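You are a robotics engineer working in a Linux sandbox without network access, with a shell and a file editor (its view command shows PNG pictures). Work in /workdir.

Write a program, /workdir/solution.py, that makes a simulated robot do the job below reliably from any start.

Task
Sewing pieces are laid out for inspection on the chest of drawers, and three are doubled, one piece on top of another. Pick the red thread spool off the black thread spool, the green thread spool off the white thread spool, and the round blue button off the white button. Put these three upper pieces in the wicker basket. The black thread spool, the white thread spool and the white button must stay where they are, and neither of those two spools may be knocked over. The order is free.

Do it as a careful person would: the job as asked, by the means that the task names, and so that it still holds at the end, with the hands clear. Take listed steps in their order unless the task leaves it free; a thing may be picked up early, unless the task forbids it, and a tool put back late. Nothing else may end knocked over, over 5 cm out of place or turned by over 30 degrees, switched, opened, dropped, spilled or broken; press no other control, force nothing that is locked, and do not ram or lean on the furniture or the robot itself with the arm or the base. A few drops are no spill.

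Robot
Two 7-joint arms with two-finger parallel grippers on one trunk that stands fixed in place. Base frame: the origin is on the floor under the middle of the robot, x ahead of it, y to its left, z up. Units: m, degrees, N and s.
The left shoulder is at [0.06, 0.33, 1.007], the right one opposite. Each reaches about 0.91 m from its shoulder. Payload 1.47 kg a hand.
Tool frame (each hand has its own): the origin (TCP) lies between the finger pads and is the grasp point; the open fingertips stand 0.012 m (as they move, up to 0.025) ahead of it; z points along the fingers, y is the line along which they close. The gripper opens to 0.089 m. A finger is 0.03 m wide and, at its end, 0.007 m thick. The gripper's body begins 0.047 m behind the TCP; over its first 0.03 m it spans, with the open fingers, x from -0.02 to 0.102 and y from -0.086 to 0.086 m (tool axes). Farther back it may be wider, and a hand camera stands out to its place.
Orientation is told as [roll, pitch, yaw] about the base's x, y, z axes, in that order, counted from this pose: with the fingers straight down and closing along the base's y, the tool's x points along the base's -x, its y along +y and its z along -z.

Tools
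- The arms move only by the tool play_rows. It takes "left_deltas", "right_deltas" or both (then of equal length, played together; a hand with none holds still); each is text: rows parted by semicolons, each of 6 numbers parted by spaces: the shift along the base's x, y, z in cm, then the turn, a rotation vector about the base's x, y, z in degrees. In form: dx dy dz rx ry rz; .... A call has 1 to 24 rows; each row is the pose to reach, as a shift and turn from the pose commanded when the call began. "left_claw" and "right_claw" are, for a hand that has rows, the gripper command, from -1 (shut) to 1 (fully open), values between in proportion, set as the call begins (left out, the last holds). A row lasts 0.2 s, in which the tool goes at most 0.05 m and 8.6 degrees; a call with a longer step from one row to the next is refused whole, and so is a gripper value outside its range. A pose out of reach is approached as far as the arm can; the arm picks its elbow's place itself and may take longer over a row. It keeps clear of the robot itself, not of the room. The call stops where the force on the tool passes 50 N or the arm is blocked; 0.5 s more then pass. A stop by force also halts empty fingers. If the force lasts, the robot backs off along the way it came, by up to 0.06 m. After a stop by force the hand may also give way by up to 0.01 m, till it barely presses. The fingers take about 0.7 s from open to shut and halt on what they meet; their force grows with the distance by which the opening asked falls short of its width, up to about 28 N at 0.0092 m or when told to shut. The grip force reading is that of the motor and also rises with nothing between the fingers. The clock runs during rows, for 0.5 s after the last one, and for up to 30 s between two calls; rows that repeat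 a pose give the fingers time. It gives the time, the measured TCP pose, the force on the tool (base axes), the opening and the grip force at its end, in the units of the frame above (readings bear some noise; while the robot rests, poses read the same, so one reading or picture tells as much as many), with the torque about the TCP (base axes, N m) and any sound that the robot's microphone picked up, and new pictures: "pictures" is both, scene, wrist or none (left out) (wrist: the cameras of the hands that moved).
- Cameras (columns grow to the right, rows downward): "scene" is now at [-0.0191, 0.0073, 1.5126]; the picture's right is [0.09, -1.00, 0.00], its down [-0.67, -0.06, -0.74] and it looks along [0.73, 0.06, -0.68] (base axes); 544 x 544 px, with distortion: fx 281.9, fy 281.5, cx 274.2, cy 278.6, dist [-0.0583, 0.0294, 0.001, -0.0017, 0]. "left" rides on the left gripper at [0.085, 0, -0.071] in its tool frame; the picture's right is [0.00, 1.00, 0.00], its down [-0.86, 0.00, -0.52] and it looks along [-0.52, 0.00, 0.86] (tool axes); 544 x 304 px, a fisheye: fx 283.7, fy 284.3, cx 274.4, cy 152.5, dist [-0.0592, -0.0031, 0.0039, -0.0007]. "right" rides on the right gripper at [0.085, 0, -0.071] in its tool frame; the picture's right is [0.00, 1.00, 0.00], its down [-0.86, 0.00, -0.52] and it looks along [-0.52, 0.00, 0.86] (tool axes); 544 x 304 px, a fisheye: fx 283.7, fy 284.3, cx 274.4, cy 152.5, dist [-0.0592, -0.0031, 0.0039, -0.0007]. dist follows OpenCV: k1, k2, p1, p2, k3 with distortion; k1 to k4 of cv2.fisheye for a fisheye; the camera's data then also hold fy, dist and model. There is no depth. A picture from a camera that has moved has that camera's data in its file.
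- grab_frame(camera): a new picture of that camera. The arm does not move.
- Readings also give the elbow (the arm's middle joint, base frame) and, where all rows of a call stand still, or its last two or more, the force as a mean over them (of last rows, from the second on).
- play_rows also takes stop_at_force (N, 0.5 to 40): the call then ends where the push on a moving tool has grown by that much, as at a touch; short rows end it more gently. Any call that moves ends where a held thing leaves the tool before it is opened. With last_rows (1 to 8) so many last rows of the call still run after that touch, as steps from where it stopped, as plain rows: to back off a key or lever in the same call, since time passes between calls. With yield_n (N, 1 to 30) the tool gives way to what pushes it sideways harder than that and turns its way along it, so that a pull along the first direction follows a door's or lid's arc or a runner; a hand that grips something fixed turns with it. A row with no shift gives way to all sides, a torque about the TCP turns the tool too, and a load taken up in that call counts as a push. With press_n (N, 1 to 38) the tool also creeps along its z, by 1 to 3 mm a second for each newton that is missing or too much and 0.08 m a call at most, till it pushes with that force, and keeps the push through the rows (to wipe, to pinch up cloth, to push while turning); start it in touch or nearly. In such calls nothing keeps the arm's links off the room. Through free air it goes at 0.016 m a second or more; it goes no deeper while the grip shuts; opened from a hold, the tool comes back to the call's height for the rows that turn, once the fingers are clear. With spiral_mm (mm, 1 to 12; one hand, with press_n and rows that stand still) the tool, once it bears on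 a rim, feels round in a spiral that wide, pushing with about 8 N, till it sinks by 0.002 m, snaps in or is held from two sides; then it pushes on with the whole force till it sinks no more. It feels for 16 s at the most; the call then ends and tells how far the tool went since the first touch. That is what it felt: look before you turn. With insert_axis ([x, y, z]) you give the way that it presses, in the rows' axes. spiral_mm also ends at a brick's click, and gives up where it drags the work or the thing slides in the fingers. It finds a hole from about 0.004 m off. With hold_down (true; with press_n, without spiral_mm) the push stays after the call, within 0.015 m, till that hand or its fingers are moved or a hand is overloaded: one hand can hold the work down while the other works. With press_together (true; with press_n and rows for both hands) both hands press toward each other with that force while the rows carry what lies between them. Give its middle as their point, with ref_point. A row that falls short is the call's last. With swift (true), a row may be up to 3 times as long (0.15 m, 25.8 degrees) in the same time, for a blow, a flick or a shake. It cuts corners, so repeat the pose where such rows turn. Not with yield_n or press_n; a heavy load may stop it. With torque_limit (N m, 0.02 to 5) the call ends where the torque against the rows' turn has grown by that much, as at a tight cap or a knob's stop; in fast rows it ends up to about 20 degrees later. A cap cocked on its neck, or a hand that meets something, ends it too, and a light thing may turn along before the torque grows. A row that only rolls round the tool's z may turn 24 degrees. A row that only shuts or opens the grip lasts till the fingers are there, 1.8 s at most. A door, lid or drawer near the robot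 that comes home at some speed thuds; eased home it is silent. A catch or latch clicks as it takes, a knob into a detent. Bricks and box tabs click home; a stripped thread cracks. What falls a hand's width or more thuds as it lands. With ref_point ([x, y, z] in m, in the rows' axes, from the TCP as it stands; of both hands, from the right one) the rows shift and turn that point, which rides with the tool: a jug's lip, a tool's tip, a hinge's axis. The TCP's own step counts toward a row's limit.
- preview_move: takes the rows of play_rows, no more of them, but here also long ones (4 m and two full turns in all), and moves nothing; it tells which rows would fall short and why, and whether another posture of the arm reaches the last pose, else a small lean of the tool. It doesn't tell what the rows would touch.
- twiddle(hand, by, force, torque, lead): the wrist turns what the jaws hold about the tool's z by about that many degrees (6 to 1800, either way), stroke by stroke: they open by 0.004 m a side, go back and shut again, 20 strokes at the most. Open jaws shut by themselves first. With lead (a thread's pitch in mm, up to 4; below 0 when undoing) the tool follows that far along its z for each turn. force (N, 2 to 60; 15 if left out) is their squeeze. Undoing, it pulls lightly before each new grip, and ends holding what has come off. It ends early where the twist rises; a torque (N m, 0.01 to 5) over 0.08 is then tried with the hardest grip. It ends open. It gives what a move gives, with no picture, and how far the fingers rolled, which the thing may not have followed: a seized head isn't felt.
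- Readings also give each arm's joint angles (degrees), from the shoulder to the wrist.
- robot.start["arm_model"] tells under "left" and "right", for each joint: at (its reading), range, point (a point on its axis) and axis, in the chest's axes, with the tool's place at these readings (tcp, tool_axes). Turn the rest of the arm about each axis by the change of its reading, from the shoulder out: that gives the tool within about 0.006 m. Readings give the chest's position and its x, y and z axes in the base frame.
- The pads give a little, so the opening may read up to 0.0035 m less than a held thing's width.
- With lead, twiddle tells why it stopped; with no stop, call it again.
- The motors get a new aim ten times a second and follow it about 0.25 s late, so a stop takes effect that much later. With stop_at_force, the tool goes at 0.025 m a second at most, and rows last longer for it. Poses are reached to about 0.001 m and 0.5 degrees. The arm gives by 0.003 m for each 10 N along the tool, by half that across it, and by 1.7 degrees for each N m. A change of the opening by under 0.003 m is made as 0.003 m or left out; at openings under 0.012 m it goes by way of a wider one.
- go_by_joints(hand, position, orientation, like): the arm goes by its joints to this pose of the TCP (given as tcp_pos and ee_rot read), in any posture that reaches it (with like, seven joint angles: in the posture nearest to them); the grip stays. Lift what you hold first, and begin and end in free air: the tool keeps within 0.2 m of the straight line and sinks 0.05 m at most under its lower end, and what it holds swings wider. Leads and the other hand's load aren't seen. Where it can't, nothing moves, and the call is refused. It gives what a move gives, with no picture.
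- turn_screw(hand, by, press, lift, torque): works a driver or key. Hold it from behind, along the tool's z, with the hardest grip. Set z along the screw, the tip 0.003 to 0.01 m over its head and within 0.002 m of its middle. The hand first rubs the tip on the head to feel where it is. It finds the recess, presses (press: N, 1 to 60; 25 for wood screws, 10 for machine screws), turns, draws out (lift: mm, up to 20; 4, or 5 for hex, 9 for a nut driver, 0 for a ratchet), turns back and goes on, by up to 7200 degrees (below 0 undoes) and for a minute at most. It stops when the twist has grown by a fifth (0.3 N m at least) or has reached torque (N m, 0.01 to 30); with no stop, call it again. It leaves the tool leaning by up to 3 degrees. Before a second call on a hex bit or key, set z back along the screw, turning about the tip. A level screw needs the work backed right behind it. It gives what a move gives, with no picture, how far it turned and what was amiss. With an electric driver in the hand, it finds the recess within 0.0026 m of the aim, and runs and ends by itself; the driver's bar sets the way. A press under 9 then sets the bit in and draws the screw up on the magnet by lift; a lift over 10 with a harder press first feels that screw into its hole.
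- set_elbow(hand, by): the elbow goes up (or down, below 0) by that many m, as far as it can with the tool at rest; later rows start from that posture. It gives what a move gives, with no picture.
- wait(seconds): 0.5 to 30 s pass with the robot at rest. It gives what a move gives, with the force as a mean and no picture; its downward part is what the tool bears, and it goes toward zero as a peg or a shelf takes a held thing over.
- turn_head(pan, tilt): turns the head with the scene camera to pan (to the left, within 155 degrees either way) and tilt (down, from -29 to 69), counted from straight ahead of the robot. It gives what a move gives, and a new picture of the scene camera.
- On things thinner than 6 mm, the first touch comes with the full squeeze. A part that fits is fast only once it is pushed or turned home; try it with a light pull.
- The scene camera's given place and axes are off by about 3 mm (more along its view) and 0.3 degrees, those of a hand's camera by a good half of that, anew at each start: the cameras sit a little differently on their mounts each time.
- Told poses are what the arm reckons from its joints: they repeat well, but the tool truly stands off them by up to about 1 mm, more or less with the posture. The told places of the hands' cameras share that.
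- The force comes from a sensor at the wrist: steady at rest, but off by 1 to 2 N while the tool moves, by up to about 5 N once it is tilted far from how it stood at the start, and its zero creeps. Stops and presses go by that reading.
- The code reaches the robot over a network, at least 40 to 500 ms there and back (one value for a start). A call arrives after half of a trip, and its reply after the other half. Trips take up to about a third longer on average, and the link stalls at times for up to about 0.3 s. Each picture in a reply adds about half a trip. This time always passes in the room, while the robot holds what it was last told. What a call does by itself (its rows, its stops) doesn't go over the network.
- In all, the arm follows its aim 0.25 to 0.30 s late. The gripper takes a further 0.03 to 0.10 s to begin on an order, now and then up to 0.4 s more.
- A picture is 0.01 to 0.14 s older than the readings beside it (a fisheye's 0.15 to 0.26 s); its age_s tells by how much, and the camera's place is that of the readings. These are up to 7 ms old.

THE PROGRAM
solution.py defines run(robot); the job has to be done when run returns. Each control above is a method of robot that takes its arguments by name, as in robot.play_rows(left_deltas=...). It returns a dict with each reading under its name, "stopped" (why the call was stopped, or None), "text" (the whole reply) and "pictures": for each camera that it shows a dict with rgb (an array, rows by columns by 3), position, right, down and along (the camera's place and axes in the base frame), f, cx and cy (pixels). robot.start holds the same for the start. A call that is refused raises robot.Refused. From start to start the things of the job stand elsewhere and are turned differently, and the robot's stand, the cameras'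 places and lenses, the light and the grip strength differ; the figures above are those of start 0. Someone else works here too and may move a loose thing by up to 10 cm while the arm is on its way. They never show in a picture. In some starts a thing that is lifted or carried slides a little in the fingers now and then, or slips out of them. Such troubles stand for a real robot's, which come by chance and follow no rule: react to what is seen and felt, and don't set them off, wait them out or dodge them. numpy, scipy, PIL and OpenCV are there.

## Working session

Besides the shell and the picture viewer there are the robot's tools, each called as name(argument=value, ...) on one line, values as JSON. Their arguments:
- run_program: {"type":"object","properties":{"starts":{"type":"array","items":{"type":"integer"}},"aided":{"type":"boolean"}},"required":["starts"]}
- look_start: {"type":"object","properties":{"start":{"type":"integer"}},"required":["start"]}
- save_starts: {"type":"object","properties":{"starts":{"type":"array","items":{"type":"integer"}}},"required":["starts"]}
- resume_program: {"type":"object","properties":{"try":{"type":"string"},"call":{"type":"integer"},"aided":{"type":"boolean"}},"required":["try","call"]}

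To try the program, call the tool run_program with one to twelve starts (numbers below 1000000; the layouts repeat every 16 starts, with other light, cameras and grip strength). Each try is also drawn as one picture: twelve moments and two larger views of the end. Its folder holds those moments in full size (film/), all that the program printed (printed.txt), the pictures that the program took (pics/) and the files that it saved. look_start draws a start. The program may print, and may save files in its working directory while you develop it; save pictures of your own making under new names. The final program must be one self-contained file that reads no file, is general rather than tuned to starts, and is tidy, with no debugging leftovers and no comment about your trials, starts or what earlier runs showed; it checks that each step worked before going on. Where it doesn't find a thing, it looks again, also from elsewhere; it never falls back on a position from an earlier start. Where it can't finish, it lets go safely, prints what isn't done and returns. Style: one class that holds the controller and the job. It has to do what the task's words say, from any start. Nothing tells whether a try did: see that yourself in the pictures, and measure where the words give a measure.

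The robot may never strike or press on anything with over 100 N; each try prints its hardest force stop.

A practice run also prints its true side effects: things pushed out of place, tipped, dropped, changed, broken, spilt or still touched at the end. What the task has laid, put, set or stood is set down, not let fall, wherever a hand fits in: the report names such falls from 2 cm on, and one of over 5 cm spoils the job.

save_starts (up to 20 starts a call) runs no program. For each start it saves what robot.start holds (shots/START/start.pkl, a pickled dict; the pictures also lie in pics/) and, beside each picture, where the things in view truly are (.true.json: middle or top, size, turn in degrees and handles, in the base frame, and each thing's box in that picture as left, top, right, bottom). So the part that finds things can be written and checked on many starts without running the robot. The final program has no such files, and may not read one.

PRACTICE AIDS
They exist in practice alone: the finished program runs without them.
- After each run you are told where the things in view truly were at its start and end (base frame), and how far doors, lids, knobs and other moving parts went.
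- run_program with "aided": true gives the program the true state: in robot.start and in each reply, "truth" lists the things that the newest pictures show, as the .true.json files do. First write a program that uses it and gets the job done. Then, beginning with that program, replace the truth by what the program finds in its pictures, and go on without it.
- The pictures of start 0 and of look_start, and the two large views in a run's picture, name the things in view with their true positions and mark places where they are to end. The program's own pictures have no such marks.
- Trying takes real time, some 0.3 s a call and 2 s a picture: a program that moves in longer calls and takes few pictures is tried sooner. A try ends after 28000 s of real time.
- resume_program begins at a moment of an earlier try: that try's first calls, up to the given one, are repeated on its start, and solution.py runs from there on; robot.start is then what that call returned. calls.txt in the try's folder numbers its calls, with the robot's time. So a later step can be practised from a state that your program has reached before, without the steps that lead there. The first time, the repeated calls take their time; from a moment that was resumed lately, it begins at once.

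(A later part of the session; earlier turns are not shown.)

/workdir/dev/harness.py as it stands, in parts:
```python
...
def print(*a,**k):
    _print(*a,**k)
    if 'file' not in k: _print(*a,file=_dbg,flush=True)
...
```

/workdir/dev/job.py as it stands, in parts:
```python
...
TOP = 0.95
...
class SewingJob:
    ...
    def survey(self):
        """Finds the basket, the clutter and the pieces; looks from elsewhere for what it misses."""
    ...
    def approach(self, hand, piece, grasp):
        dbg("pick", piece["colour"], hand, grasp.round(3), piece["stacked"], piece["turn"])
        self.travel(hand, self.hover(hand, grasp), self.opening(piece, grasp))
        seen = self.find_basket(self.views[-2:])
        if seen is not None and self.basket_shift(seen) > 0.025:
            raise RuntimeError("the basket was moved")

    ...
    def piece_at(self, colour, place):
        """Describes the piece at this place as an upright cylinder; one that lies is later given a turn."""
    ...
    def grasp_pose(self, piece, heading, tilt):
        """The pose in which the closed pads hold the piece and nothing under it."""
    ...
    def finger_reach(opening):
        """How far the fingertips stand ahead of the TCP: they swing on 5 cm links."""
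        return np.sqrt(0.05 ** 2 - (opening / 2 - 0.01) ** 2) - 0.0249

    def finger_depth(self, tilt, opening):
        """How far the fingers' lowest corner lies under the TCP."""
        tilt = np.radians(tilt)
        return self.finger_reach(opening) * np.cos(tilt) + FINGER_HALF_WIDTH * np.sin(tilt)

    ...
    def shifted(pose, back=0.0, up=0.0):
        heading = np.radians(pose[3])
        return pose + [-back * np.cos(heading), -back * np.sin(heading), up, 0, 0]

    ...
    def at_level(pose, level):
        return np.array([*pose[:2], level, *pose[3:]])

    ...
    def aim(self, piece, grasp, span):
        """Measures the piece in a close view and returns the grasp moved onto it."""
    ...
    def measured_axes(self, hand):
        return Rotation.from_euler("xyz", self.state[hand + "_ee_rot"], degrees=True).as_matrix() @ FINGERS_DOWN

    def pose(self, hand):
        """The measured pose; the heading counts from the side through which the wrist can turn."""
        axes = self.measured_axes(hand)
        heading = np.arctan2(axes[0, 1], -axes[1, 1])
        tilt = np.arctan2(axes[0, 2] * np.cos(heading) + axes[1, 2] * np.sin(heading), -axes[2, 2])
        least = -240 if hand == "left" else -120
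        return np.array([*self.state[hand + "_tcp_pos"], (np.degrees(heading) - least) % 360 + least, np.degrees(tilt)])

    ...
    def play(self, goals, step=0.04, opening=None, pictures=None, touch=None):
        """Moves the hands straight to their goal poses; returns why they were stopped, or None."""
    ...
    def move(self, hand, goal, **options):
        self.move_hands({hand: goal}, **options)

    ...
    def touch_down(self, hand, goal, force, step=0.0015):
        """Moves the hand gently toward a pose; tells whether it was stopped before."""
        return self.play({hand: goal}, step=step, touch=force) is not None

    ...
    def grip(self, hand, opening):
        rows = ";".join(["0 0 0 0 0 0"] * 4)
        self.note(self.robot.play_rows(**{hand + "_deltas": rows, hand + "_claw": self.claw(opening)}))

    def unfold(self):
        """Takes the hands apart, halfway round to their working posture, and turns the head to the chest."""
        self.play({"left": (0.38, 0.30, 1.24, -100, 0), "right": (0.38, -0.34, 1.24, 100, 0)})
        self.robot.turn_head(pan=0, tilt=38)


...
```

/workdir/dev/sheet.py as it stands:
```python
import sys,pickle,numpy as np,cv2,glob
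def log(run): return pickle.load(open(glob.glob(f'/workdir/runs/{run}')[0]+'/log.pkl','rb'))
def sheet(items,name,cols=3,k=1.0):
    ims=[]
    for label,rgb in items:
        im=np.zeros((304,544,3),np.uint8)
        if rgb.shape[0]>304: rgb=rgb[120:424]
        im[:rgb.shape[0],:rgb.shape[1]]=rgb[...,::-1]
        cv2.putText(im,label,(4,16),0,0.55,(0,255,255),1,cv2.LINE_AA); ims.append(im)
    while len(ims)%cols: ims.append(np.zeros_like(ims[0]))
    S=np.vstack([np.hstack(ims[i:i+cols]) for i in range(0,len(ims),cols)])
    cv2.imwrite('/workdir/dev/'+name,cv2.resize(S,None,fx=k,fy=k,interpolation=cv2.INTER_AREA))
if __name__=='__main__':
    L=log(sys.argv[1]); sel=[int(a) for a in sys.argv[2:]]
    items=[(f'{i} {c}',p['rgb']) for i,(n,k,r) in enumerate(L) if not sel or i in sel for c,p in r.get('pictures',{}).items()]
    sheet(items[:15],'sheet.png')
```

```bash
cd /workdir/dev; cat probe_button.py; python3 creep2.py 012; python3 - <<'E'
from sheet import log
L=log('012_start6')
for i in (4,5,6,7,8,9,10,11,12): print(i,L[i][0],{k:(v if len(str(v))<60 else str(v)[:60]) for k,v in L[i][1].items()},L[i][2]['time'])
print(L[9][2]['text'])
E
```

```text
class Probe(SewingJob):
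    def buttons(s):
        T=s.state['truth']; T=T['things'] if isinstance(T,dict) else T
        tcp=np.array(s.state[s.h+'_tcp_pos'])
        return sorted([t['centre'] for t in T if t['name']=='button' and np.hypot(*(np.array(t['centre'])-tcp)[:2])<0.05],key=lambda c:-c[2])
    def go(s,g):
        for _ in range(4):
            s.move(s.h,g)
            if abs(s.pose(s.h)[2]-g[2])<0.00015: break
    def run(s):
        s.unfold(); s.survey()
        piece=s.piece_at('blue',s.places['blue']); hand,grasp=s.plan_grasp(piece); s.h=hand
        s.approach(hand,piece,grasp); grasp=s.aim(piece,grasp,0.018)
        s.move(hand,s.shifted(grasp,up=0.025),step=0.02,pictures='wrist'); grasp=s.aim(piece,grasp,0.008)
        expected=TOP+s.finger_depth(grasp[4],0.034)
        offs=[]
        for k in range(3):
            s.move(hand,s.at_level(grasp,expected+0.006),step=0.01)
            s.touch_down(hand,s.at_level(grasp,expected-0.005),2.5)
            p=s.pose(hand); offs.append(p[2]-TOP-s.finger_depth(p[4],0.034))
        print('tilt',grasp[4],'touch',np.round(offs,4)*1000,'aim',piece['middle'].round(4),s.buttons())
        off=np.mean(offs)
        for d in [-0.6,-0.9,-1.2,-1.5,-1.8,-2.1,-2.4,-0.3,0,0.3,0.6,0.9,1.2]:
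            g=s.shifted(grasp,up=off+d/1000); s.go(g); z0=s.pose(hand)[2]
            s.grip(hand,0.010); st=s.state
            line=f"d {d:+.1f} real {1000*(z0-grasp[2]-off):+.2f} w {st[hand+'_gripper_width']} f {st[hand+'_grasp_force']} dz {1000*(s.pose(hand)[2]-z0):+.1f} Fz {st[hand+'_contact_force'][2]}"
            if st[hand+'_gripper_width']<0.015: print(line,'LOST',s.buttons()); break
            s.play({hand:s.shifted(g,up=0.012)},step=0.005); s.note(s.robot.wait(seconds=1.5))
            b=s.buttons(); print(line,'->',s.state[hand+'_gripper_width'],[c[2] for c in b],b[0][:2])
            if s.state[hand+'_gripper_width']<0.015: break
            s.play({hand:s.shifted(g,up=0.0003)},step=0.004); s.grip(hand,0.034)
def run(robot): Probe(robot).run()
6 [x-1 z23.9 w22.0 y40 t0/2][x-1 z23.8 w22.0 y40 t0/2][x-1 z23.9 w22.0 y59 t9/12][x-1 z24.2 w22.0 y61 t18/20][x-1 z23.6 w22.0 y60 t18/20] 
9 [x2 z23.8 w22.0 y38 t0/2][x2 z23.9 w22.0 y38 t0/2][x2 z23.5 w22.0 y39 t8/10][x2 z23.2 w22.0 y39 t8/10][x2 z23.8 w22.0 y39 t8/10] 
19 [x0 z23.9 w21.7 y45 t0/2][x1 z23.2 w21.7 y45 t0/2][x-0 z23.3 w21.7 y45 t12/14][x1 z23.2 w21.7 y54 t23/25][x-0 z22.9 w21.1 y54 t23/25] 
24 [x0 z23.9 w22.1 y34 t0/2][x-0 z24.0 w22.1 y34 t0/2][x0 z23.0 w22.1 y35 t2/4][x-0 z24.1 w22.1 y35 t8/10][x-1 z23.1 w22.1 y35 t8/10] 
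4 play_rows {'left_deltas': '1.644 -3.258 -1.102 1.392 2.382 0.155;3.288 -6.515 -2.203 2.', 'right_deltas': '0.004 -0.004 0.001 -0.019 -0.041 -0.033;0.008 -0.008 0.002 -', 'left_claw': 0.12612612612612617, 'pictures': 'wrist'} 14.4
5 play_rows {'left_deltas': '0.645 -0.471 -1.403 0.192 -0.156 -0.019;1.289 -0.942 -2.805 ', 'pictures': 'wrist'} 16.8
6 play_rows {'left_deltas': '0.029 -0.025 -0.070 -0.000 -0.000 -0.048;0.029 -0.025 -0.070'} 18.1
7 play_rows {'left_deltas': '0 0 0 0 0 0;0 0 0 0 0 0;0 0 0 0 0 0;0 0 0 0 0 0', 'left_claw': -0.6396396396396397} 19.9
8 play_rows {'left_deltas': '-0.027 -0.005 0.497 0.000 0.000 0.017;-0.054 -0.010 0.993 0.'} 21.6
9 play_rows {'left_deltas': '-0.820 0.543 1.387 -0.000 0.000 -0.016;-1.640 1.087 2.773 0.', 'pictures': 'wrist'} 23.4
10 play_rows {'left_deltas': '0.821 2.781 0.004 0.886 1.412 2.353;1.642 5.563 0.009 1.715 ', 'right_deltas': '-0.003 0.001 0.001 0.184 0.128 0.017;-0.007 0.002 0.002 0.17', 'pictures': 'wrist'} 27.4
11 play_rows {'stop_at_force': 3.0, 'left_deltas': '0.001 -0.004 -0.485 0.092 -0.020 0.008;0.003 -0.008 -0.969 0'} 31.6
12 play_rows {'stop_at_force': 1.5, 'left_deltas': '0.003 -0.000 -0.148 0.092 -0.020 0.007;0.006 -0.001 -0.295 0'} 34.5
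time: 23.4
left_tcp_pos: [0.6585, -0.0646, 1.0876]
left_ee_rot: [0.0, 35.0, 146.7]
left_contact_force: [-0.5, 0.1, -0.1]
left_mean force: [-0.61, 0.19, -0.06]
left_torque: [-0.01, -0.06, 0.01]
left_gripper_width: 0.0272
left_grasp_force: 27.4
left_joint angles: [14.7, 24.5, 24.0, 81.3, -15.1, 41.6, 8.7]
left_elbow: [0.2139, 0.267, 1.254]
right_tcp_pos: [0.4603, -0.3701, 1.2199]
right_ee_rot: [0.6, 68.1, -147.6]
right_contact_force: [0.0, 0.0, 0.1]
right_mean force: [-0.03, -0.12, -0.14]
right_torque: [-0.01, 0.0, 0.0]
right_gripper_width: 0.0887
right_grasp_force: 0.1
right_joint angles: [22.7, -54.9, -31.2, 142.3, 25.6, 33.6, -56.8]
right_elbow: [-0.1269, -0.438, 1.212]
left joints allow a turn about the tool's z of: [200.0, -180.0]
chest position: [0.0001, 0.0001, 1.0072]
chest axes: [[1.0, 0.0, 0.0], [0.0, 1.0, 0.0], [0.0, 0.0, 1.0]]
head pan, tilt: [-0.1, 38.0]
```

```bash
cd /workdir/dev; cat > probe_hold.py <<'E'


VARIANTS = "ABCD"
TRIALS = 20
_out=open('probe.txt','w')
def dbg(*a): pass
def say(*a): print(*a,file=_out,flush=True)
class Probe(SewingJob):
    def things(s):
        T=s.state['truth']; T=T['things'] if isinstance(T,dict) else T
        return [t for t in T if t['name']=='button' and t['size'][0]>0.0205 and np.hypot(*(np.array(t['centre'])-s.home)[:2])<0.12]
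    def white(s): return min(s.things(),key=lambda t:np.linalg.norm(np.array(t['centre'])-s.w))
    def blue(s):
        w=s.white(); o=[t for t in s.things() if t is not w and t!=w]
        return min(o,key=lambda t:np.linalg.norm(np.array(t['centre'])-s.state[s.h+'_tcp_pos']))
    def go(s,g):
        for _ in range(5):
            s.play({s.h:g},step=0.01)
            if abs(s.pose(s.h)[2]-g[2])<0.0003: break
    def inhand(s):
        b=s.blue(); v=(np.array(b['centre'])-s.state[s.h+'_tcp_pos'])@s.measured_axes(s.h)*1000
        return v[0],v[2],(b['yaw']+s.pose(s.h)[3]*-1)%180,s.state[s.h+'_gripper_width']*1000
    def at(s,xy,heading,edge,along=0.0,tilt=2):
        p=np.array([*xy[:2],edge+s.off+s.finger_reach(0.022)*np.cos(np.radians(tilt)),heading,tilt])
        return s.shifted(p,back=s.finger_reach(0.022)*np.sin(np.radians(tilt))-along)
    def held(s): return s.state[s.h+'_gripper_width']>0.018 and s.state[s.h+'_grasp_force']>5
    def put_back(s,heading):
        h=s.h; w=np.array(s.white()['centre']); p=s.pose(h)
        s.play({h:np.array([*p[:2],0.992,heading,2])},step=0.02)
        b=np.array(s.blue()['centre']); p=s.pose(h)
        g=np.array([*(p[:2]+w[:2]-b[:2]),0.992,heading,2]); s.play({h:g},step=0.02)
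        s.go(s.at_level(g,p[2]-(b[2]-0.9552)+0.0012)); s.grip(h,0.034); s.play({h:g},step=0.01)
    def run(s):
        rng=np.random.default_rng(int(abs(s.state['left_tcp_pos'][0])*1e4))
        s.unfold(); s.survey()
        piece=s.piece_at('blue',s.places['blue']); s.h=h='left'
        bearing=s.bearing(h,piece['middle']); grasp=s.grasp_pose(piece,bearing,2)
        s.approach(h,piece,grasp); grasp=s.aim(piece,grasp,0.018); s.home=piece['middle']; s.w=s.home-[0,0,0.0035]
        expected=TOP+s.finger_depth(2,0.034)
        s.move(h,s.at_level(grasp,expected+0.006),step=0.02); s.touch_down(h,s.at_level(grasp,expected-0.005),2.5)
        s.off=s.pose(h)[2]-expected; s.play({h:s.at_level(grasp,0.992)})
        for n in range(TRIALS):
            v=VARIANTS[n%len(VARIANTS)]; heading=bearing+rng.uniform(-25,25)
            w0=np.array(s.white()['centre']); s.w=w0; b=np.array(s.blue()['centre'])
            if b[2]<0.954 or np.hypot(*(b-w0)[:2])>0.004:
                d=b-w0; hd=np.degrees(np.arctan2(d[1],d[0])); hd=(hd-bearing+90)%180-90+bearing
                if np.hypot(*d[:2])>0.045: hd=bearing
                g=s.at(b,hd,0.9538 if b[2]>0.954 else 0.9503); s.play({h:s.at_level(g,0.992)},step=0.02,opening={h:0.034}); s.go(g); s.grip(h,0.010)
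                s.play({h:s.at_level(g,0.992)},step=0.005)
                if not s.held(): say('cannot restack'); return
                s.put_back(bearing); continue
            xy=b[:2]+rng.normal(0,0.0008,2)
            g=s.at(xy,heading,0.9528 if v in'BE' else 0.9538); s.play({h:s.at_level(g,0.992)},step=0.02,opening={h:0.034})
            if v=='B':
                s.go(s.at(xy,heading,0.9508)); s.grip(h,0.0235)
            s.go(g); s.grip(h,0.0195 if v=='D' else 0.010)
            if v=='C' and s.held():
                s.play({h:s.shifted(g,up=0.002)},step=0.002); s.go(s.shifted(g,back=0.008,up=0.0003)); s.grip(h,0.030)
                g=s.at(xy,heading,0.9512,along=-0.004-0.015); s.play({h:s.at_level(g,s.pose(h)[2])},step=0.01); s.go(g); s.grip(h,0.010)
            f=s.state[h+'_grasp_force']
            s.play({h:s.shifted(g,up=0.018)},step=0.005)
            w1=np.array(s.white()['centre']); s.w=w1
            line=f"{v} h{heading:.0f} F{f:.0f} white {np.linalg.norm(w1-w0)*1000:.0f}"
            states=[]
            if s.held():
                states.append(s.inhand()); up=s.shifted(g,up=0.018)
                for k in range(6):
                    s.play({h:up+[0,-0.045,0,0,0]+(np.array([0.015,0.01,0.01,25,22]) if k%2 else [-0.015,-0.01,0,-10,0])},step=0.005)
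                    if not s.held(): break
                    states.append(s.inhand())
            S=np.array(states)
            if len(S): line+=f" x{S[0,0]:.0f} z{S[0,1]:.1f}->{S[-1,1]:.1f} w{S[0,3]:.1f}->{S[-1,3]:.1f} yaw{S[0,2]:.0f} jump{np.abs((np.diff(S[:,2],prepend=S[0,2])+90)%180-90).max():.0f}"
            say(line,'ok' if s.held() else f'LOST@{len(S)}')
            if s.held(): s.put_back(heading)
            else: s.play({h:s.at_level(s.pose(h),0.995)},opening={h:0.034})
def run(robot): Probe(robot).run()
E
cat job.py probe_hold.py > ../solution.py
```

```text
(no output)
```

run_program(starts=[0,3,4,11], aided=true)

```text
start 0: the program crashed; ended at 20 s after 7 calls; force stops 0; side effects: none; picture: runs/013_start0/film.png
truly, at the start (base frame, m): button middle [0.537, -0.15, 0.955], turned 180.0 degrees; peg basket middle [0.641, 0.134, 0.99], turned -94.0 degrees; thread spool middle [0.657, -0.13, 1.014], turned 180.0 degrees; thread spool middle [0.657, -0.23, 1.014], turned 180.0 degrees; thread spool middle [0.657, -0.13, 0.971], turned 180.0 degrees; thread spool middle [0.657, -0.23, 0.971], turned 180.0 degrees; clothes peg middle [0.626, 0.09, 0.963], turned 89.0 degrees; sprung jaw of the clothes peg middle [0.631, 0.169, 0.963], turned to -0.0 degrees (shut 0.0, open 16.0); sprung jaw of the clothes peg middle [0.633, 0.096, 0.963], turned to -0.0 degrees (shut 0.0, open 16.0); broken half button middle [0.559, -0.243, 0.952], turned -150.0 degrees; clothes peg middle [0.638, 0.174, 0.963], turned -94.0 degrees; clothes peg middle [0.644, 0.091, 0.963], turned 85.0 degrees; sprung jaw of the clothes peg middle [0.651, 0.096, 0.963], turned to -0.0 degrees (shut 0.0, open 16.0); clothes peg middle [0.649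, 0.174, 0.963], turned 87.0 degrees; sprung jaw of the clothes peg middle [0.656, 0.179, 0.963], turned to -0.0 degrees (shut 0.0, open 16.0); clothes peg middle [0.661, 0.088, 0.963], turned 89.0 degrees
truly, at the end (base frame, m): button middle [0.537, -0.15, 0.955], turned 180.0 degrees; peg basket middle [0.641, 0.134, 0.99], turned -94.0 degrees; thread spool middle [0.657, -0.13, 1.014], turned 180.0 degrees; thread spool middle [0.657, -0.23, 1.014], turned 180.0 degrees; thread spool middle [0.657, -0.13, 0.971], turned 180.0 degrees; thread spool middle [0.657, -0.23, 0.971], turned 180.0 degrees; broken half button middle [0.559, -0.243, 0.952], turned -150.0 degrees; top chest drawer middle [0.646, -0.15, 0.81], slid to 0.0 (shut 0.0, open 0.343); button middle [0.657, -0.322, 0.952], turned -80.0 degrees; sprung jaw of the clothes peg middle [0.592, 0.082, 0.963], turned to -0.0 degrees (shut 0.0, open 16.0); button middle [0.662, -0.352, 0.952], turned -130.0 degrees; clothes peg middle [0.599, 0.088, 0.963], turned -93.0 degrees; sprung jaw of the clothes peg middle [0.575, 0.088, 0.963], turned to -0.0 degrees (shut 0.0, open 16.0); clothes peg middle [0.582, 0.093, 0.963], turned -95.0 degrees; lint roller middle [0.577, -0.429, 0.976], turned -80.0 degrees; clothes peg middle [0.61, 0.091, 0.963], turned 85.0 degrees
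truly, parts that move: sprung jaw of the clothes peg turns from 0 (shut) to 16 (open) degrees: -0 at the start, -0 to -0 on the way, -0 at the end; sprung jaw of the clothes peg turns from 0 (shut) to 16 (open) degrees: -0 at the start, -0 to -0 on the way, -0 at the end; sprung jaw of the clothes peg turns from 0 (shut) to 16 (open) degrees: -0 at the start, -0 to -0 on the way, -0 at the end; sprung jaw of the clothes peg turns from 0 (shut) to 16 (open) degrees: -0 at the start, -0 to -0 on the way, -0 at the end; roll of the lint roller turns from 0 (shut) to 360 (open) degrees: -0 at the start, -0 to -0 on the way, -0 at the end; sprung jaw of the clothes peg turns from 0 (shut) to 16 (open) degrees: -0 at the start, -0 to -0 on the way, -0 at the end; sprung jaw of the clothes peg turns from 0 (shut) to 16 (open) degrees: -0 at the start, -0 to -0 on the way, -0 at the end; sprung jaw of the clothes peg turns from 0 (shut) to 16 (open) degrees: -0 at the start, -0 to -0 on the way, -0 at the end
Traceback (most recent call last):
  File "solution.py", line 920, in run
    def run(robot): Probe(robot).run()
                    ~~~~~~~~~~~~~~~~^^
  File "solution.py", line 888, in run
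    w0=np.array(s.white()['centre']); s.w=w0; b=np.array(s.blue()['centre'])
                                                         ~~~~~~^^
  File "solution.py", line 859, in blue
    return min(o,key=lambda t:np.linalg.norm(np.array(t['centre'])-s.state[s.h+'_tcp_pos']))
ValueError: min() iterable argument is empty

start 3: the program crashed; ended at 19 s after 7 calls; force stops 0; side effects: none; picture: runs/013_start3/film.png
truly, at the start (base frame, m): button middle [0.532, -0.15, 0.955], turned 180.0 degrees; peg basket middle [0.708, 0.105, 0.99], turned 148.0 degrees; thread spool middle [0.652, -0.13, 1.014], turned 180.0 degrees; thread spool middle [0.652, -0.23, 1.014], turned 180.0 degrees; thread spool middle [0.652, -0.13, 0.971], turned 180.0 degrees; thread spool middle [0.652, -0.23, 0.971], turned 180.0 degrees; broken half button middle [0.554, -0.243, 0.952], turned -150.0 degrees; lint roller middle [0.577, -0.429, 0.976], turned -80.0 degrees
truly, at the end (base frame, m): button middle [0.532, -0.15, 0.955], turned 180.0 degrees; peg basket middle [0.708, 0.105, 0.99], turned 148.0 degrees; thread spool middle [0.652, -0.13, 1.014], turned 180.0 degrees; thread spool middle [0.652, -0.23, 1.014], turned 180.0 degrees; thread spool middle [0.652, -0.13, 0.971], turned 180.0 degrees; thread spool middle [0.652, -0.23, 0.971], turned 180.0 degrees; broken half button middle [0.554, -0.243, 0.952], turned -150.0 degrees; button middle [0.652, -0.322, 0.952], turned -80.0 degrees; top chest drawer middle [0.646, -0.15, 0.81], slid to 0.0 (shut 0.0, open 0.343); button middle [0.657, -0.352, 0.952], turned -130.0 degrees; lint roller middle [0.577, -0.429, 0.976], turned -80.0 degrees; clothes peg middle [0.636, 0.076, 0.963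], turned 149.0 degrees; sprung jaw of the clothes peg middle [0.713, 0.027, 0.963], turned to -0.0 degrees (shut 0.0, open 16.0); sprung jaw of the clothes peg middle [0.634, 0.085, 0.963], turned to -0.0 degrees (shut 0.0, open 16.0); clothes peg middle [0.711, 0.036, 0.963], turned -30.0 degrees; water bottle middle [0.792, -0.18, 1.056], turned 180.0 degrees
truly, parts that move: roll of the lint roller turns from 0 (shut) to 360 (open) degrees: -0 at the start, -0 to -0 on the way, -0 at the end; sprung jaw of the clothes peg turns from 0 (shut) to 16 (open) degrees: -0 at the start, -0 to -0 on the way, -0 at the end; sprung jaw of the clothes peg turns from 0 (shut) to 16 (open) degrees: -0 at the start, -0 to -0 on the way, -0 at the end; sprung jaw of the clothes peg turns from 0 (shut) to 16 (open) degrees: -0 at the start, -0 to -0 on the way, -0 at the end; sprung jaw of the clothes peg turns from 0 (shut) to 16 (open) degrees: -0 at the start, -0 to -0 on the way, -0 at the end; top chest drawer slides from 0 (shut) to 343 (open) mm: 0 at the start, 0 to 0 on the way, 0 at the end; sprung jaw of the clothes peg turns from 0 (shut) to 16 (open) degrees: -0 at the start, -0 to -0 on the way, -0 at the end
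Traceback (most recent call last):
  File "solution.py", line 920, in run
    def run(robot): Probe(robot).run()
                    ~~~~~~~~~~~~~~~~^^
  File "solution.py", line 888, in run
    w0=np.array(s.white()['centre']); s.w=w0; b=np.array(s.blue()['centre'])
                                                         ~~~~~~^^
  File "solution.py", line 859, in blue
    return min(o,key=lambda t:np.linalg.norm(np.array(t['centre'])-s.state[s.h+'_tcp_pos']))
ValueError: min() iterable argument is empty

start 4: the program crashed; ended at 20 s after 7 calls; force stops 0; side effects: none; picture: runs/013_start4/film.png
truly, at the start (base frame, m): button middle [0.611, -0.1, 0.955], turned 180.0 degrees; peg basket middle [0.583, 0.148, 0.99], turned -94.0 degrees; thread spool middle [0.731, -0.08, 1.014], turned 180.0 degrees; thread spool middle [0.731, -0.18, 1.014], turned 180.0 degrees; thread spool middle [0.731, -0.08, 0.971], turned 180.0 degrees; thread spool middle [0.731, -0.18, 0.971], turned 180.0 degrees; lint roller middle [0.577, -0.379, 0.976], turned -80.0 degrees; broken half button middle [0.633, -0.193, 0.952], turned -150.0 degrees; clothes peg middle [0.551, 0.105, 0.963], turned 85.0 degrees; sprung jaw of the clothes peg middle [0.559, 0.11, 0.963], turned to -0.0 degrees (shut 0.0, open 16.0); clothes peg middle [0.568, 0.104, 0.963], turned 89.0 degrees; sprung jaw of the clothes peg middle [0.556, 0.185, 0.963], turned to -0.0 degrees (shut 0.0, open 16.0); sprung jaw of the clothes peg middle [0.575, 0.11, 0.963], turned to -0.0 degrees (shut 0.0, open 16.0); clothes peg middle [0.563, 0.19, 0.963], turned -91.0 degrees; sprung jaw of the clothes peg middle [0.573, 0.183, 0.963], turned to -0.0 degrees (shut 0.0, open 16.0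); clothes peg middle [0.585, 0.105, 0.963], turned 85.0 degrees
truly, at the end (base frame, m): button middle [0.611, -0.1, 0.955], turned 180.0 degrees; peg basket middle [0.583, 0.148, 0.99], turned -94.0 degrees; thread spool middle [0.731, -0.08, 1.014], turned 180.0 degrees; thread spool middle [0.731, -0.18, 1.014], turned 180.0 degrees; thread spool middle [0.731, -0.08, 0.971], turned 180.0 degrees; thread spool middle [0.731, -0.18, 0.971], turned 180.0 degrees; broken half button middle [0.633, -0.193, 0.952], turned -150.0 degrees; top chest drawer middle [0.646, -0.1, 0.81], slid to 0.0 (shut 0.0, open 0.343); sprung jaw of the clothes peg middle [0.636, 0.092, 0.963], turned to -0.0 degrees (shut 0.0, open 16.0); clothes peg middle [0.643, 0.098, 0.963], turned -93.0 degrees; sprung jaw of the clothes peg middle [0.61, 0.108, 0.963], turned to -0.0 degrees (shut 0.0, open 16.0); clothes peg middle [0.603, 0.102, 0.963], turned 89.0 degrees; sprung jaw of the clothes peg middle [0.593, 0.11, 0.963], turned to -0.0 degrees (shut 0.0, open 16.0); clothes peg middle [0.62, 0.105, 0.963], turned 86.0 degrees; sprung jaw of the clothes peg middle [0.627, 0.11, 0.963], turned to -0.0 degrees (shut 0.0, open 16.0); sprung jaw of the clothes peg middle [0.575, 0.11, 0.963], turned to -0.0 degrees (shut 0.0, open 16.0)
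truly, parts that move: sprung jaw of the clothes peg turns from 0 (shut) to 16 (open) degrees: -0 at the start, -0 to -0 on the way, -0 at the end; sprung jaw of the clothes peg turns from 0 (shut) to 16 (open) degrees: -0 at the start, -0 to -0 on the way, -0 at the end; sprung jaw of the clothes peg turns from 0 (shut) to 16 (open) degrees: -0 at the start, -0 to -0 on the way, -0 at the end; sprung jaw of the clothes peg turns from 0 (shut) to 16 (open) degrees: -0 at the start, -0 to -0 on the way, -0 at the end; roll of the lint roller turns from 0 (shut) to 360 (open) degrees: -0 at the start, -0 to -0 on the way, -0 at the end; sprung jaw of the clothes peg turns from 0 (shut) to 16 (open) degrees: -0 at the start, -0 to -0 on the way, -0 at the end; sprung jaw of the clothes peg turns from 0 (shut) to 16 (open) degrees: -0 at the start, -0 to -0 on the way, -0 at the end; sprung jaw of the clothes peg turns from 0 (shut) to 16 (open) degrees: -0 at the start, -0 to -0 on the way, -0 at the end
Traceback (most recent call last):
  File "solution.py", line 920, in run
    def run(robot): Probe(robot).run()
                    ~~~~~~~~~~~~~~~~^^
  File "solution.py", line 888, in run
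    w0=np.array(s.white()['centre']); s.w=w0; b=np.array(s.blue()['centre'])
                                                         ~~~~~~^^
  File "solution.py", line 859, in blue
    return min(o,key=lambda t:np.linalg.norm(np.array(t['centre'])-s.state[s.h+'_tcp_pos']))
ValueError: min() iterable argument is empty

start 11: the program crashed; ended at 20 s after 7 calls; force stops 0; side effects: none; picture: runs/013_start11/film.png
truly, at the start (base frame, m): button middle [0.57, -0.1, 0.955], turned 180.0 degrees; peg basket middle [0.656, 0.187, 0.99], turned 52.0 degrees; thread spool middle [0.69, -0.08, 1.014], turned 180.0 degrees; thread spool middle [0.69, -0.18, 1.014], turned 180.0 degrees; thread spool middle [0.69, -0.08, 0.971], turned 180.0 degrees; thread spool middle [0.69, -0.18, 0.971], turned 180.0 degrees; sprung jaw of the clothes peg middle [0.601, 0.165, 0.963], turned to -0.0 degrees (shut 0.0, open 16.0); clothes peg middle [0.61, 0.165, 0.963], turned -130.0 degrees; sprung jaw of the clothes peg middle [0.618, 0.158, 0.963], turned to -0.0 degrees (shut 0.0, open 16.0); clothes peg middle [0.627, 0.158, 0.963], turned -128.0 degrees; clothes peg middle [0.636, 0.152, 0.963], turned 52.0 degrees; sprung jaw of the clothes peg middle [0.645, 0.152, 0.963], turned to -0.0 degrees (shut 0.0, open 16.0); clothes peg middle [0.648, 0.14, 0.963], turned 54.0 degrees; sprung jaw of the clothes peg middle [0.655, 0.122, 0.963], turned to -0.0 degrees (shut 0.0, open 16.0); sprung jaw of the clothes peg middle [0.657, 0.141, 0.963], turned to -0.0 degrees (shut 0.0, open 16.0); clothes peg middle [0.664, 0.123, 0.963], turned -126.0 degrees
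truly, at the end (base frame, m): button middle [0.57, -0.1, 0.955], turned 180.0 degrees; peg basket middle [0.656, 0.187, 0.99], turned 52.0 degrees; thread spool middle [0.69, -0.08, 1.014], turned 180.0 degrees; thread spool middle [0.69, -0.18, 1.014], turned 180.0 degrees; thread spool middle [0.69, -0.08, 0.971], turned 180.0 degrees; thread spool middle [0.69, -0.18, 0.971], turned 180.0 degrees; broken half button middle [0.592, -0.193, 0.952], turned -150.0 degrees; button middle [0.69, -0.272, 0.952], turned -80.0 degrees; top chest drawer middle [0.696, -0.1, 0.81], slid to 0.0 (shut 0.0, open 0.343); sprung jaw of the clothes peg middle [0.668, 0.11, 0.963], turned to -0.0 degrees (shut 0.0, open 16.0); clothes peg middle [0.664, 0.123, 0.963], turned -126.0 degrees; sprung jaw of the clothes peg middle [0.655, 0.122, 0.963], turned to -0.0 degrees (shut 0.0, open 16.0); button middle [0.695, -0.302, 0.952], turned -130.0 degrees; lint roller middle [0.627, -0.379, 0.976], turned -80.0 degrees; sprung jaw of the clothes peg middle [0.657, 0.141, 0.963], turned to -0.0 degrees (shut 0.0, open 16.0); clothes peg middle [0.648, 0.14, 0.963], turned 54.0 degrees
truly, parts that move: sprung jaw of the clothes peg turns from 0 (shut) to 16 (open) degrees: -0 at the start, -0 to -0 on the way, -0 at the end; sprung jaw of the clothes peg turns from 0 (shut) to 16 (open) degrees: -0 at the start, -0 to -0 on the way, -0 at the end; sprung jaw of the clothes peg turns from 0 (shut) to 16 (open) degrees: -0 at the start, -0 to -0 on the way, -0 at the end; sprung jaw of the clothes peg turns from 0 (shut) to 16 (open) degrees: -0 at the start, -0 to -0 on the way, -0 at the end; sprung jaw of the clothes peg turns from 0 (shut) to 16 (open) degrees: -0 at the start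, -0 to -0 on the way, -0 at the end; roll of the lint roller turns from 0 (shut) to 360 (open) degrees: -0 at the start, -0 to -0 on the way, -0 at the end; sprung jaw of the clothes peg turns from 0 (shut) to 16 (open) degrees: -0 at the start, -0 to -0 on the way, -0 at the end; sprung jaw of the clothes peg turns from 0 (shut) to 16 (open) degrees: -0 at the start, -0 to -0 on the way, -0 at the end
Traceback (most recent call last):
  File "solution.py", line 920, in run
    def run(robot): Probe(robot).run()
                    ~~~~~~~~~~~~~~~~^^
  File "solution.py", line 888, in run
    w0=np.array(s.white()['centre']); s.w=w0; b=np.array(s.blue()['centre'])
                                                         ~~~~~~^^
  File "solution.py", line 859, in blue
    return min(o,key=lambda t:np.linalg.norm(np.array(t['centre'])-s.state[s.h+'_tcp_pos']))
ValueError: min() iterable argument is empty
```

```bash
cd /workdir/dev; python3 - <<'E'
s=open('probe_hold.py').read()
s=s.replace("""s.off=s.pose(h)[2]-expected; s.play({h:s.at_level(grasp,0.992)})
""","""s.off=s.pose(h)[2]-expected
        s.go(s.at(s.home,grasp[3],0.9535)); s.grip(h,0.010); s.play({h:s.at_level(grasp,1.07)},step=0.02,pictures='wrist')
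        if s.held(): s.put_back(bearing)
""")
open('probe_hold.py','w').write(s)
E
cat job.py probe_hold.py > ../solution.py
```

```text
(no output)
```

run_program(starts=[3], aided=true)

```text
start 3: the program ran to its end; ended at 64 s after 36 calls; force stops 0; side effects: none; picture: runs/014_start3/film.png
truly, at the start (base frame, m): button middle [0.532, -0.15, 0.955], turned 180.0 degrees; peg basket middle [0.708, 0.105, 0.99], turned 148.0 degrees; thread spool middle [0.652, -0.13, 1.014], turned 180.0 degrees; thread spool middle [0.652, -0.23, 1.014], turned 180.0 degrees; thread spool middle [0.652, -0.13, 0.971], turned 180.0 degrees; thread spool middle [0.652, -0.23, 0.971], turned 180.0 degrees; broken half button middle [0.554, -0.243, 0.952], turned -150.0 degrees; lint roller middle [0.577, -0.429, 0.976], turned -80.0 degrees
truly, at the end (base frame, m): button middle [0.553, -0.191, 0.952], turned -142.0 degrees; peg basket middle [0.708, 0.105, 0.99], turned 148.0 degrees; thread spool middle [0.652, -0.13, 1.014], turned 180.0 degrees; thread spool middle [0.652, -0.23, 1.014], turned 180.0 degrees; thread spool middle [0.652, -0.13, 0.971], turned 180.0 degrees; thread spool middle [0.652, -0.23, 0.971], turned 180.0 degrees; button middle [0.532, -0.151, 0.952], turned 180.0 degrees; broken half button middle [0.554, -0.243, 0.952], turned -150.0 degrees; button middle [0.652, -0.322, 0.952], turned -80.0 degrees; button middle [0.657, -0.352, 0.952], turned -130.0 degrees; top chest drawer middle [0.646, -0.15, 0.81], slid to 0.0 (shut 0.0, open 0.343); lint roller middle [0.577, -0.429, 0.976], turned -80.0 degrees; water bottle middle [0.792, -0.18, 1.056], turned 180.0 degrees; measuring jug middle [0.782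, -0.32, 1.022], turned -120.0 degrees; sprung jaw of the clothes peg middle [0.713, 0.027, 0.963], turned to -0.0 degrees (shut 0.0, open 16.0); clothes peg middle [0.711, 0.036, 0.963], turned -30.0 degrees
truly, parts that move: roll of the lint roller turns from 0 (shut) to 360 (open) degrees: -0 at the start, -0 to -0 on the way, -0 at the end; sprung jaw of the clothes peg turns from 0 (shut) to 16 (open) degrees: -0 at the start, -0 to -0 on the way, -0 at the end; sprung jaw of the clothes peg turns from 0 (shut) to 16 (open) degrees: -0 at the start, -0 to -0 on the way, -0 at the end; sprung jaw of the clothes peg turns from 0 (shut) to 16 (open) degrees: -0 at the start, -0 to -0 on the way, -0 at the end; sprung jaw of the clothes peg turns from 0 (shut) to 16 (open) degrees: -0 at the start, -0 to -0 on the way, -0 at the end; top chest drawer slides from 0 (shut) to 343 (open) mm: 0 at the start, 0 to 0 on the way, 0 at the end; sprung jaw of the clothes peg turns from 0 (shut) to 16 (open) degrees: -0 at the start, -0 to -0 on the way, -0 at the end; sprung jaw of the clothes peg turns from 0 (shut) to 16 (open) degrees: -0 at the start, -0 to -0 on the way, -0 at the end
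```

```bash
cd /workdir/runs; cat 014_start3/probe.txt
```

```text
A h-39 F26 white 0 x1 z23.3->23.0 w22.0->21.6 yaw41 jump16 LOST@6
cannot restack
```

```bash
cd /workdir/dev; python3 - <<'E'
s=open('probe_hold.py').read()
s=s.replace("""        for n in range(TRIALS):
            v=VARIANTS[n%len(VARIANTS)];""","""        n=0
        for _ in range(TRIALS*2):
            if n>=TRIALS: break
            v=VARIANTS[n%len(VARIANTS)];""")
s=s.replace("""else 0.9503); s.play({h:s.at_level(g,0.992)},step=0.02,opening={h:0.034}); s.go(g); s.grip(h,0.010)
                s.play({h:s.at_level(g,0.992)},step=0.005)
                if not s.held(): say('cannot restack'); return
""","""else 0.9498); s.play({h:s.at_level(g,0.992)},step=0.02,opening={h:0.034}); s.go(g); z=s.pose(h)[2]-g[2]; s.grip(h,0.010); ww=s.state[h+'_gripper_width']
                s.play({h:s.at_level(g,0.992)},step=0.005)
                if not s.held(): say('  cannot restack',b,round(hd),round(z,4),ww,s.blue()['centre'],s.blue()['tilt']); continue
""")
s=s.replace("if np.hypot(*d[:2])>0.045: hd=bearing","if np.hypot(*d[:2])>0.045: hd=heading")
s=s.replace("            xy=b[:2]+rng","            n+=1\n            xy=b[:2]+rng")
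s=s.replace("TRIALS = 20","TRIALS = 24")
open('probe_hold.py','w').write(s)
E
cat job.py probe_hold.py > ../solution.py
```

```text
(no output)
```

run_program(starts=[3,0,11], aided=true)

```text
start 3: the program crashed; ended at 412 s after 272 calls; force stops 0; side effects: button on the floor; picture: runs/015_start3/film.png
truly, at the start (base frame, m): button middle [0.532, -0.15, 0.955], turned 180.0 degrees; peg basket middle [0.708, 0.105, 0.99], turned 148.0 degrees; thread spool middle [0.652, -0.13, 1.014], turned 180.0 degrees; thread spool middle [0.652, -0.23, 1.014], turned 180.0 degrees; thread spool middle [0.652, -0.13, 0.971], turned 180.0 degrees; thread spool middle [0.652, -0.23, 0.971], turned 180.0 degrees; broken half button middle [0.554, -0.243, 0.952], turned -150.0 degrees; lint roller middle [0.577, -0.429, 0.976], turned -80.0 degrees
truly, at the end (base frame, m): 
truly, parts that move: roll of the lint roller turns from 0 (shut) to 360 (open) degrees: -0 at the start, -0 to -0 on the way, -0 at the end; sprung jaw of the clothes peg turns from 0 (shut) to 16 (open) degrees: -0 at the start, -0 to -0 on the way, -0 at the end; sprung jaw of the clothes peg turns from 0 (shut) to 16 (open) degrees: -0 at the start, -0 to -0 on the way, -0 at the end; sprung jaw of the clothes peg turns from 0 (shut) to 16 (open) degrees: -0 at the start, -0 to -0 on the way, -0 at the end; sprung jaw of the clothes peg turns from 0 (shut) to 16 (open) degrees: -0 at the start, -0 to -0 on the way, -0 at the end; top chest drawer slides from 0 (shut) to 343 (open) mm: 0 at the start, 0 to 0 on the way, 0 at the end; sprung jaw of the clothes peg turns from 0 (shut) to 16 (open) degrees: -0 at the start, -0 to -0 on the way, -0 at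 the end; sprung jaw of the clothes peg turns from 0 (shut) to 16 (open) degrees: -0 at the start, -0 to -0 on the way, -0 at the end
Traceback (most recent call last):
  File "solution.py", line 925, in run
    def run(robot): Probe(robot).run()
                    ~~~~~~~~~~~~~~~~^^
  File "solution.py", line 898, in run
    if not s.held(): say('  cannot restack',b,round(hd),round(z,4),ww,s.blue()['centre'],s.blue()['tilt']); continue
                                                                      ~~~~~~^^
  File "solution.py", line 858, in blue
    w=s.white(); o=[t for t in s.things() if t is not w and t!=w]
  File "solution.py", line 856, in white
    def white(s): return min(s.things(),key=lambda t:np.linalg.norm(np.array(t['centre'])-s.w))
                         ~~~^^^^^^^^^^^^^^^^^^^^^^^^^^^^^^^^^^^^^^^^^^^^^^^^^^^^^^^^^^^^^^^^^^^
ValueError: min() iterable argument is empty

start 0: the program ran to its end; ended at 934 s after 501 calls; force stops 0; side effects: none; picture: runs/015_start0/film.png
truly, at the start (base frame, m): button middle [0.537, -0.15, 0.955], turned 180.0 degrees; peg basket middle [0.641, 0.134, 0.99], turned -94.0 degrees; thread spool middle [0.657, -0.13, 1.014], turned 180.0 degrees; thread spool middle [0.657, -0.23, 1.014], turned 180.0 degrees; thread spool middle [0.657, -0.13, 0.971], turned 180.0 degrees; thread spool middle [0.657, -0.23, 0.971], turned 180.0 degrees; clothes peg middle [0.626, 0.09, 0.963], turned 89.0 degrees; sprung jaw of the clothes peg middle [0.631, 0.169, 0.963], turned to -0.0 degrees (shut 0.0, open 16.0); sprung jaw of the clothes peg middle [0.633, 0.096, 0.963], turned to -0.0 degrees (shut 0.0, open 16.0); broken half button middle [0.559, -0.243, 0.952], turned -150.0 degrees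; clothes peg middle [0.638, 0.174, 0.963], turned -94.0 degrees; clothes peg middle [0.644, 0.091, 0.963], turned 85.0 degrees; sprung jaw of the clothes peg middle [0.651, 0.096, 0.963], turned to -0.0 degrees (shut 0.0, open 16.0); clothes peg middle [0.649, 0.174, 0.963], turned 87.0 degrees; sprung jaw of the clothes peg middle [0.656, 0.179, 0.963], turned to -0.0 degrees (shut 0.0, open 16.0); clothes peg middle [0.661, 0.088, 0.963], turned 89.0 degrees
truly, at the end (base frame, m): button middle [0.531, -0.147, 0.955], turned 166.0 degrees; peg basket middle [0.641, 0.134, 0.99], turned -94.0 degrees; thread spool middle [0.657, -0.13, 1.014], turned 180.0 degrees; thread spool middle [0.657, -0.23, 1.014], turned 180.0 degrees; thread spool middle [0.657, -0.13, 0.971], turned 180.0 degrees; thread spool middle [0.657, -0.23, 0.971], turned 180.0 degrees; button middle [0.533, -0.147, 0.952], turned 178.0 degrees; broken half button middle [0.559, -0.243, 0.952], turned -150.0 degrees; top chest drawer middle [0.646, -0.15, 0.81], slid to 0.0 (shut 0.0, open 0.343); button middle [0.657, -0.322, 0.952], turned -80.0 degrees; clothes peg middle [0.599, 0.088, 0.963], turned -93.0 degrees; button middle [0.662, -0.352, 0.952], turned -130.0 degrees; lint roller middle [0.577, -0.429, 0.976], turned -80.0 degrees; water bottle middle [0.797, -0.18, 1.056], turned 180.0 degrees; sprung jaw of the clothes peg middle [0.651, 0.096, 0.963], turned to -0.0 degrees (shut 0.0, open 16.0); clothes peg middle [0.661, 0.088, 0.963], turned 89.0 degrees
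truly, parts that move: sprung jaw of the clothes peg turns from 0 (shut) to 16 (open) degrees: -0 at the start, -0 to -0 on the way, -0 at the end; sprung jaw of the clothes peg turns from 0 (shut) to 16 (open) degrees: -0 at the start, -0 to -0 on the way, -0 at the end; sprung jaw of the clothes peg turns from 0 (shut) to 16 (open) degrees: -0 at the start, -0 to -0 on the way, -0 at the end; sprung jaw of the clothes peg turns from 0 (shut) to 16 (open) degrees: -0 at the start, -0 to -0 on the way, -0 at the end; roll of the lint roller turns from 0 (shut) to 360 (open) degrees: -0 at the start, -0 to -0 on the way, -0 at the end; sprung jaw of the clothes peg turns from 0 (shut) to 16 (open) degrees: -0 at the start, -0 to -0 on the way, -0 at the end; sprung jaw of the clothes peg turns from 0 (shut) to 16 (open) degrees: -0 at the start, -0 to -0 on the way, -0 at the end; sprung jaw of the clothes peg turns from 0 (shut) to 16 (open) degrees: -0 at the start, -0 to -0 on the way, -0 at the end

start 11: the program ran to its end; ended at 1000 s after 631 calls; force stops 0; side effects: button was pushed out of place; picture: runs/015_start11/film.png
truly, at the start (base frame, m): button middle [0.57, -0.1, 0.955], turned 180.0 degrees; peg basket middle [0.656, 0.187, 0.99], turned 52.0 degrees; thread spool middle [0.69, -0.08, 1.014], turned 180.0 degrees; thread spool middle [0.69, -0.18, 1.014], turned 180.0 degrees; thread spool middle [0.69, -0.08, 0.971], turned 180.0 degrees; thread spool middle [0.69, -0.18, 0.971], turned 180.0 degrees; sprung jaw of the clothes peg middle [0.601, 0.165, 0.963], turned to -0.0 degrees (shut 0.0, open 16.0); clothes peg middle [0.61, 0.165, 0.963], turned -130.0 degrees; sprung jaw of the clothes peg middle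 [0.618, 0.158, 0.963], turned to -0.0 degrees (shut 0.0, open 16.0); clothes peg middle [0.627, 0.158, 0.963], turned -128.0 degrees; clothes peg middle [0.636, 0.152, 0.963], turned 52.0 degrees; sprung jaw of the clothes peg middle [0.645, 0.152, 0.963], turned to -0.0 degrees (shut 0.0, open 16.0); clothes peg middle [0.648, 0.14, 0.963], turned 54.0 degrees; sprung jaw of the clothes peg middle [0.655, 0.122, 0.963], turned to -0.0 degrees (shut 0.0, open 16.0); sprung jaw of the clothes peg middle [0.657, 0.141, 0.963], turned to -0.0 degrees (shut 0.0, open 16.0); clothes peg middle [0.664, 0.123, 0.963], turned -126.0 degrees
truly, at the end (base frame, m): button middle [0.592, -0.119, 0.955], turned -12.0 degrees; peg basket middle [0.656, 0.187, 0.99], turned 52.0 degrees; thread spool middle [0.69, -0.08, 1.014], turned 180.0 degrees; thread spool middle [0.69, -0.18, 1.014], turned 180.0 degrees; thread spool middle [0.69, -0.08, 0.971], turned 180.0 degrees; thread spool middle [0.69, -0.18, 0.971], turned 180.0 degrees; button middle [0.593, -0.12, 0.952], turned -11.0 degrees; broken half button middle [0.592, -0.193, 0.952], turned -150.0 degrees; button middle [0.69, -0.272, 0.952], turned -80.0 degrees; top chest drawer middle [0.696, -0.1, 0.81], slid to 0.0 (shut 0.0, open 0.343); button middle [0.695, -0.302, 0.952], turned -130.0 degrees; lint roller middle [0.627, -0.379, 0.976], turned -80.0 degrees; water bottle middle [0.83, -0.13, 1.056], turned 180.0 degrees; sprung jaw of the clothes peg middle [0.657, 0.141, 0.963], turned to -0.0 degrees (shut 0.0, open 16.0); clothes peg middle [0.648, 0.14, 0.963], turned 54.0 degrees; clothes peg middle [0.627, 0.158, 0.963], turned -128.0 degrees
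truly, parts that move: sprung jaw of the clothes peg turns from 0 (shut) to 16 (open) degrees: -0 at the start, -0 to -0 on the way, -0 at the end; sprung jaw of the clothes peg turns from 0 (shut) to 16 (open) degrees: -0 at the start, -0 to -0 on the way, -0 at the end; sprung jaw of the clothes peg turns from 0 (shut) to 16 (open) degrees: -0 at the start, -0 to -0 on the way, -0 at the end; sprung jaw of the clothes peg turns from 0 (shut) to 16 (open) degrees: -0 at the start, -0 to -0 on the way, -0 at the end; sprung jaw of the clothes peg turns from 0 (shut) to 16 (open) degrees: -0 at the start, -0 to -0 on the way, -0 at the end; roll of the lint roller turns from 0 (shut) to 360 (open) degrees: -0 at the start, -0 to -0 on the way, -0 at the end; sprung jaw of the clothes peg turns from 0 (shut) to 16 (open) degrees: -0 at the start, -0 to -0 on the way, -0 at the end; sprung jaw of the clothes peg turns from 0 (shut) to 16 (open) degrees: -0 at the start, -0 to -0 on the way, -0 at the end
```

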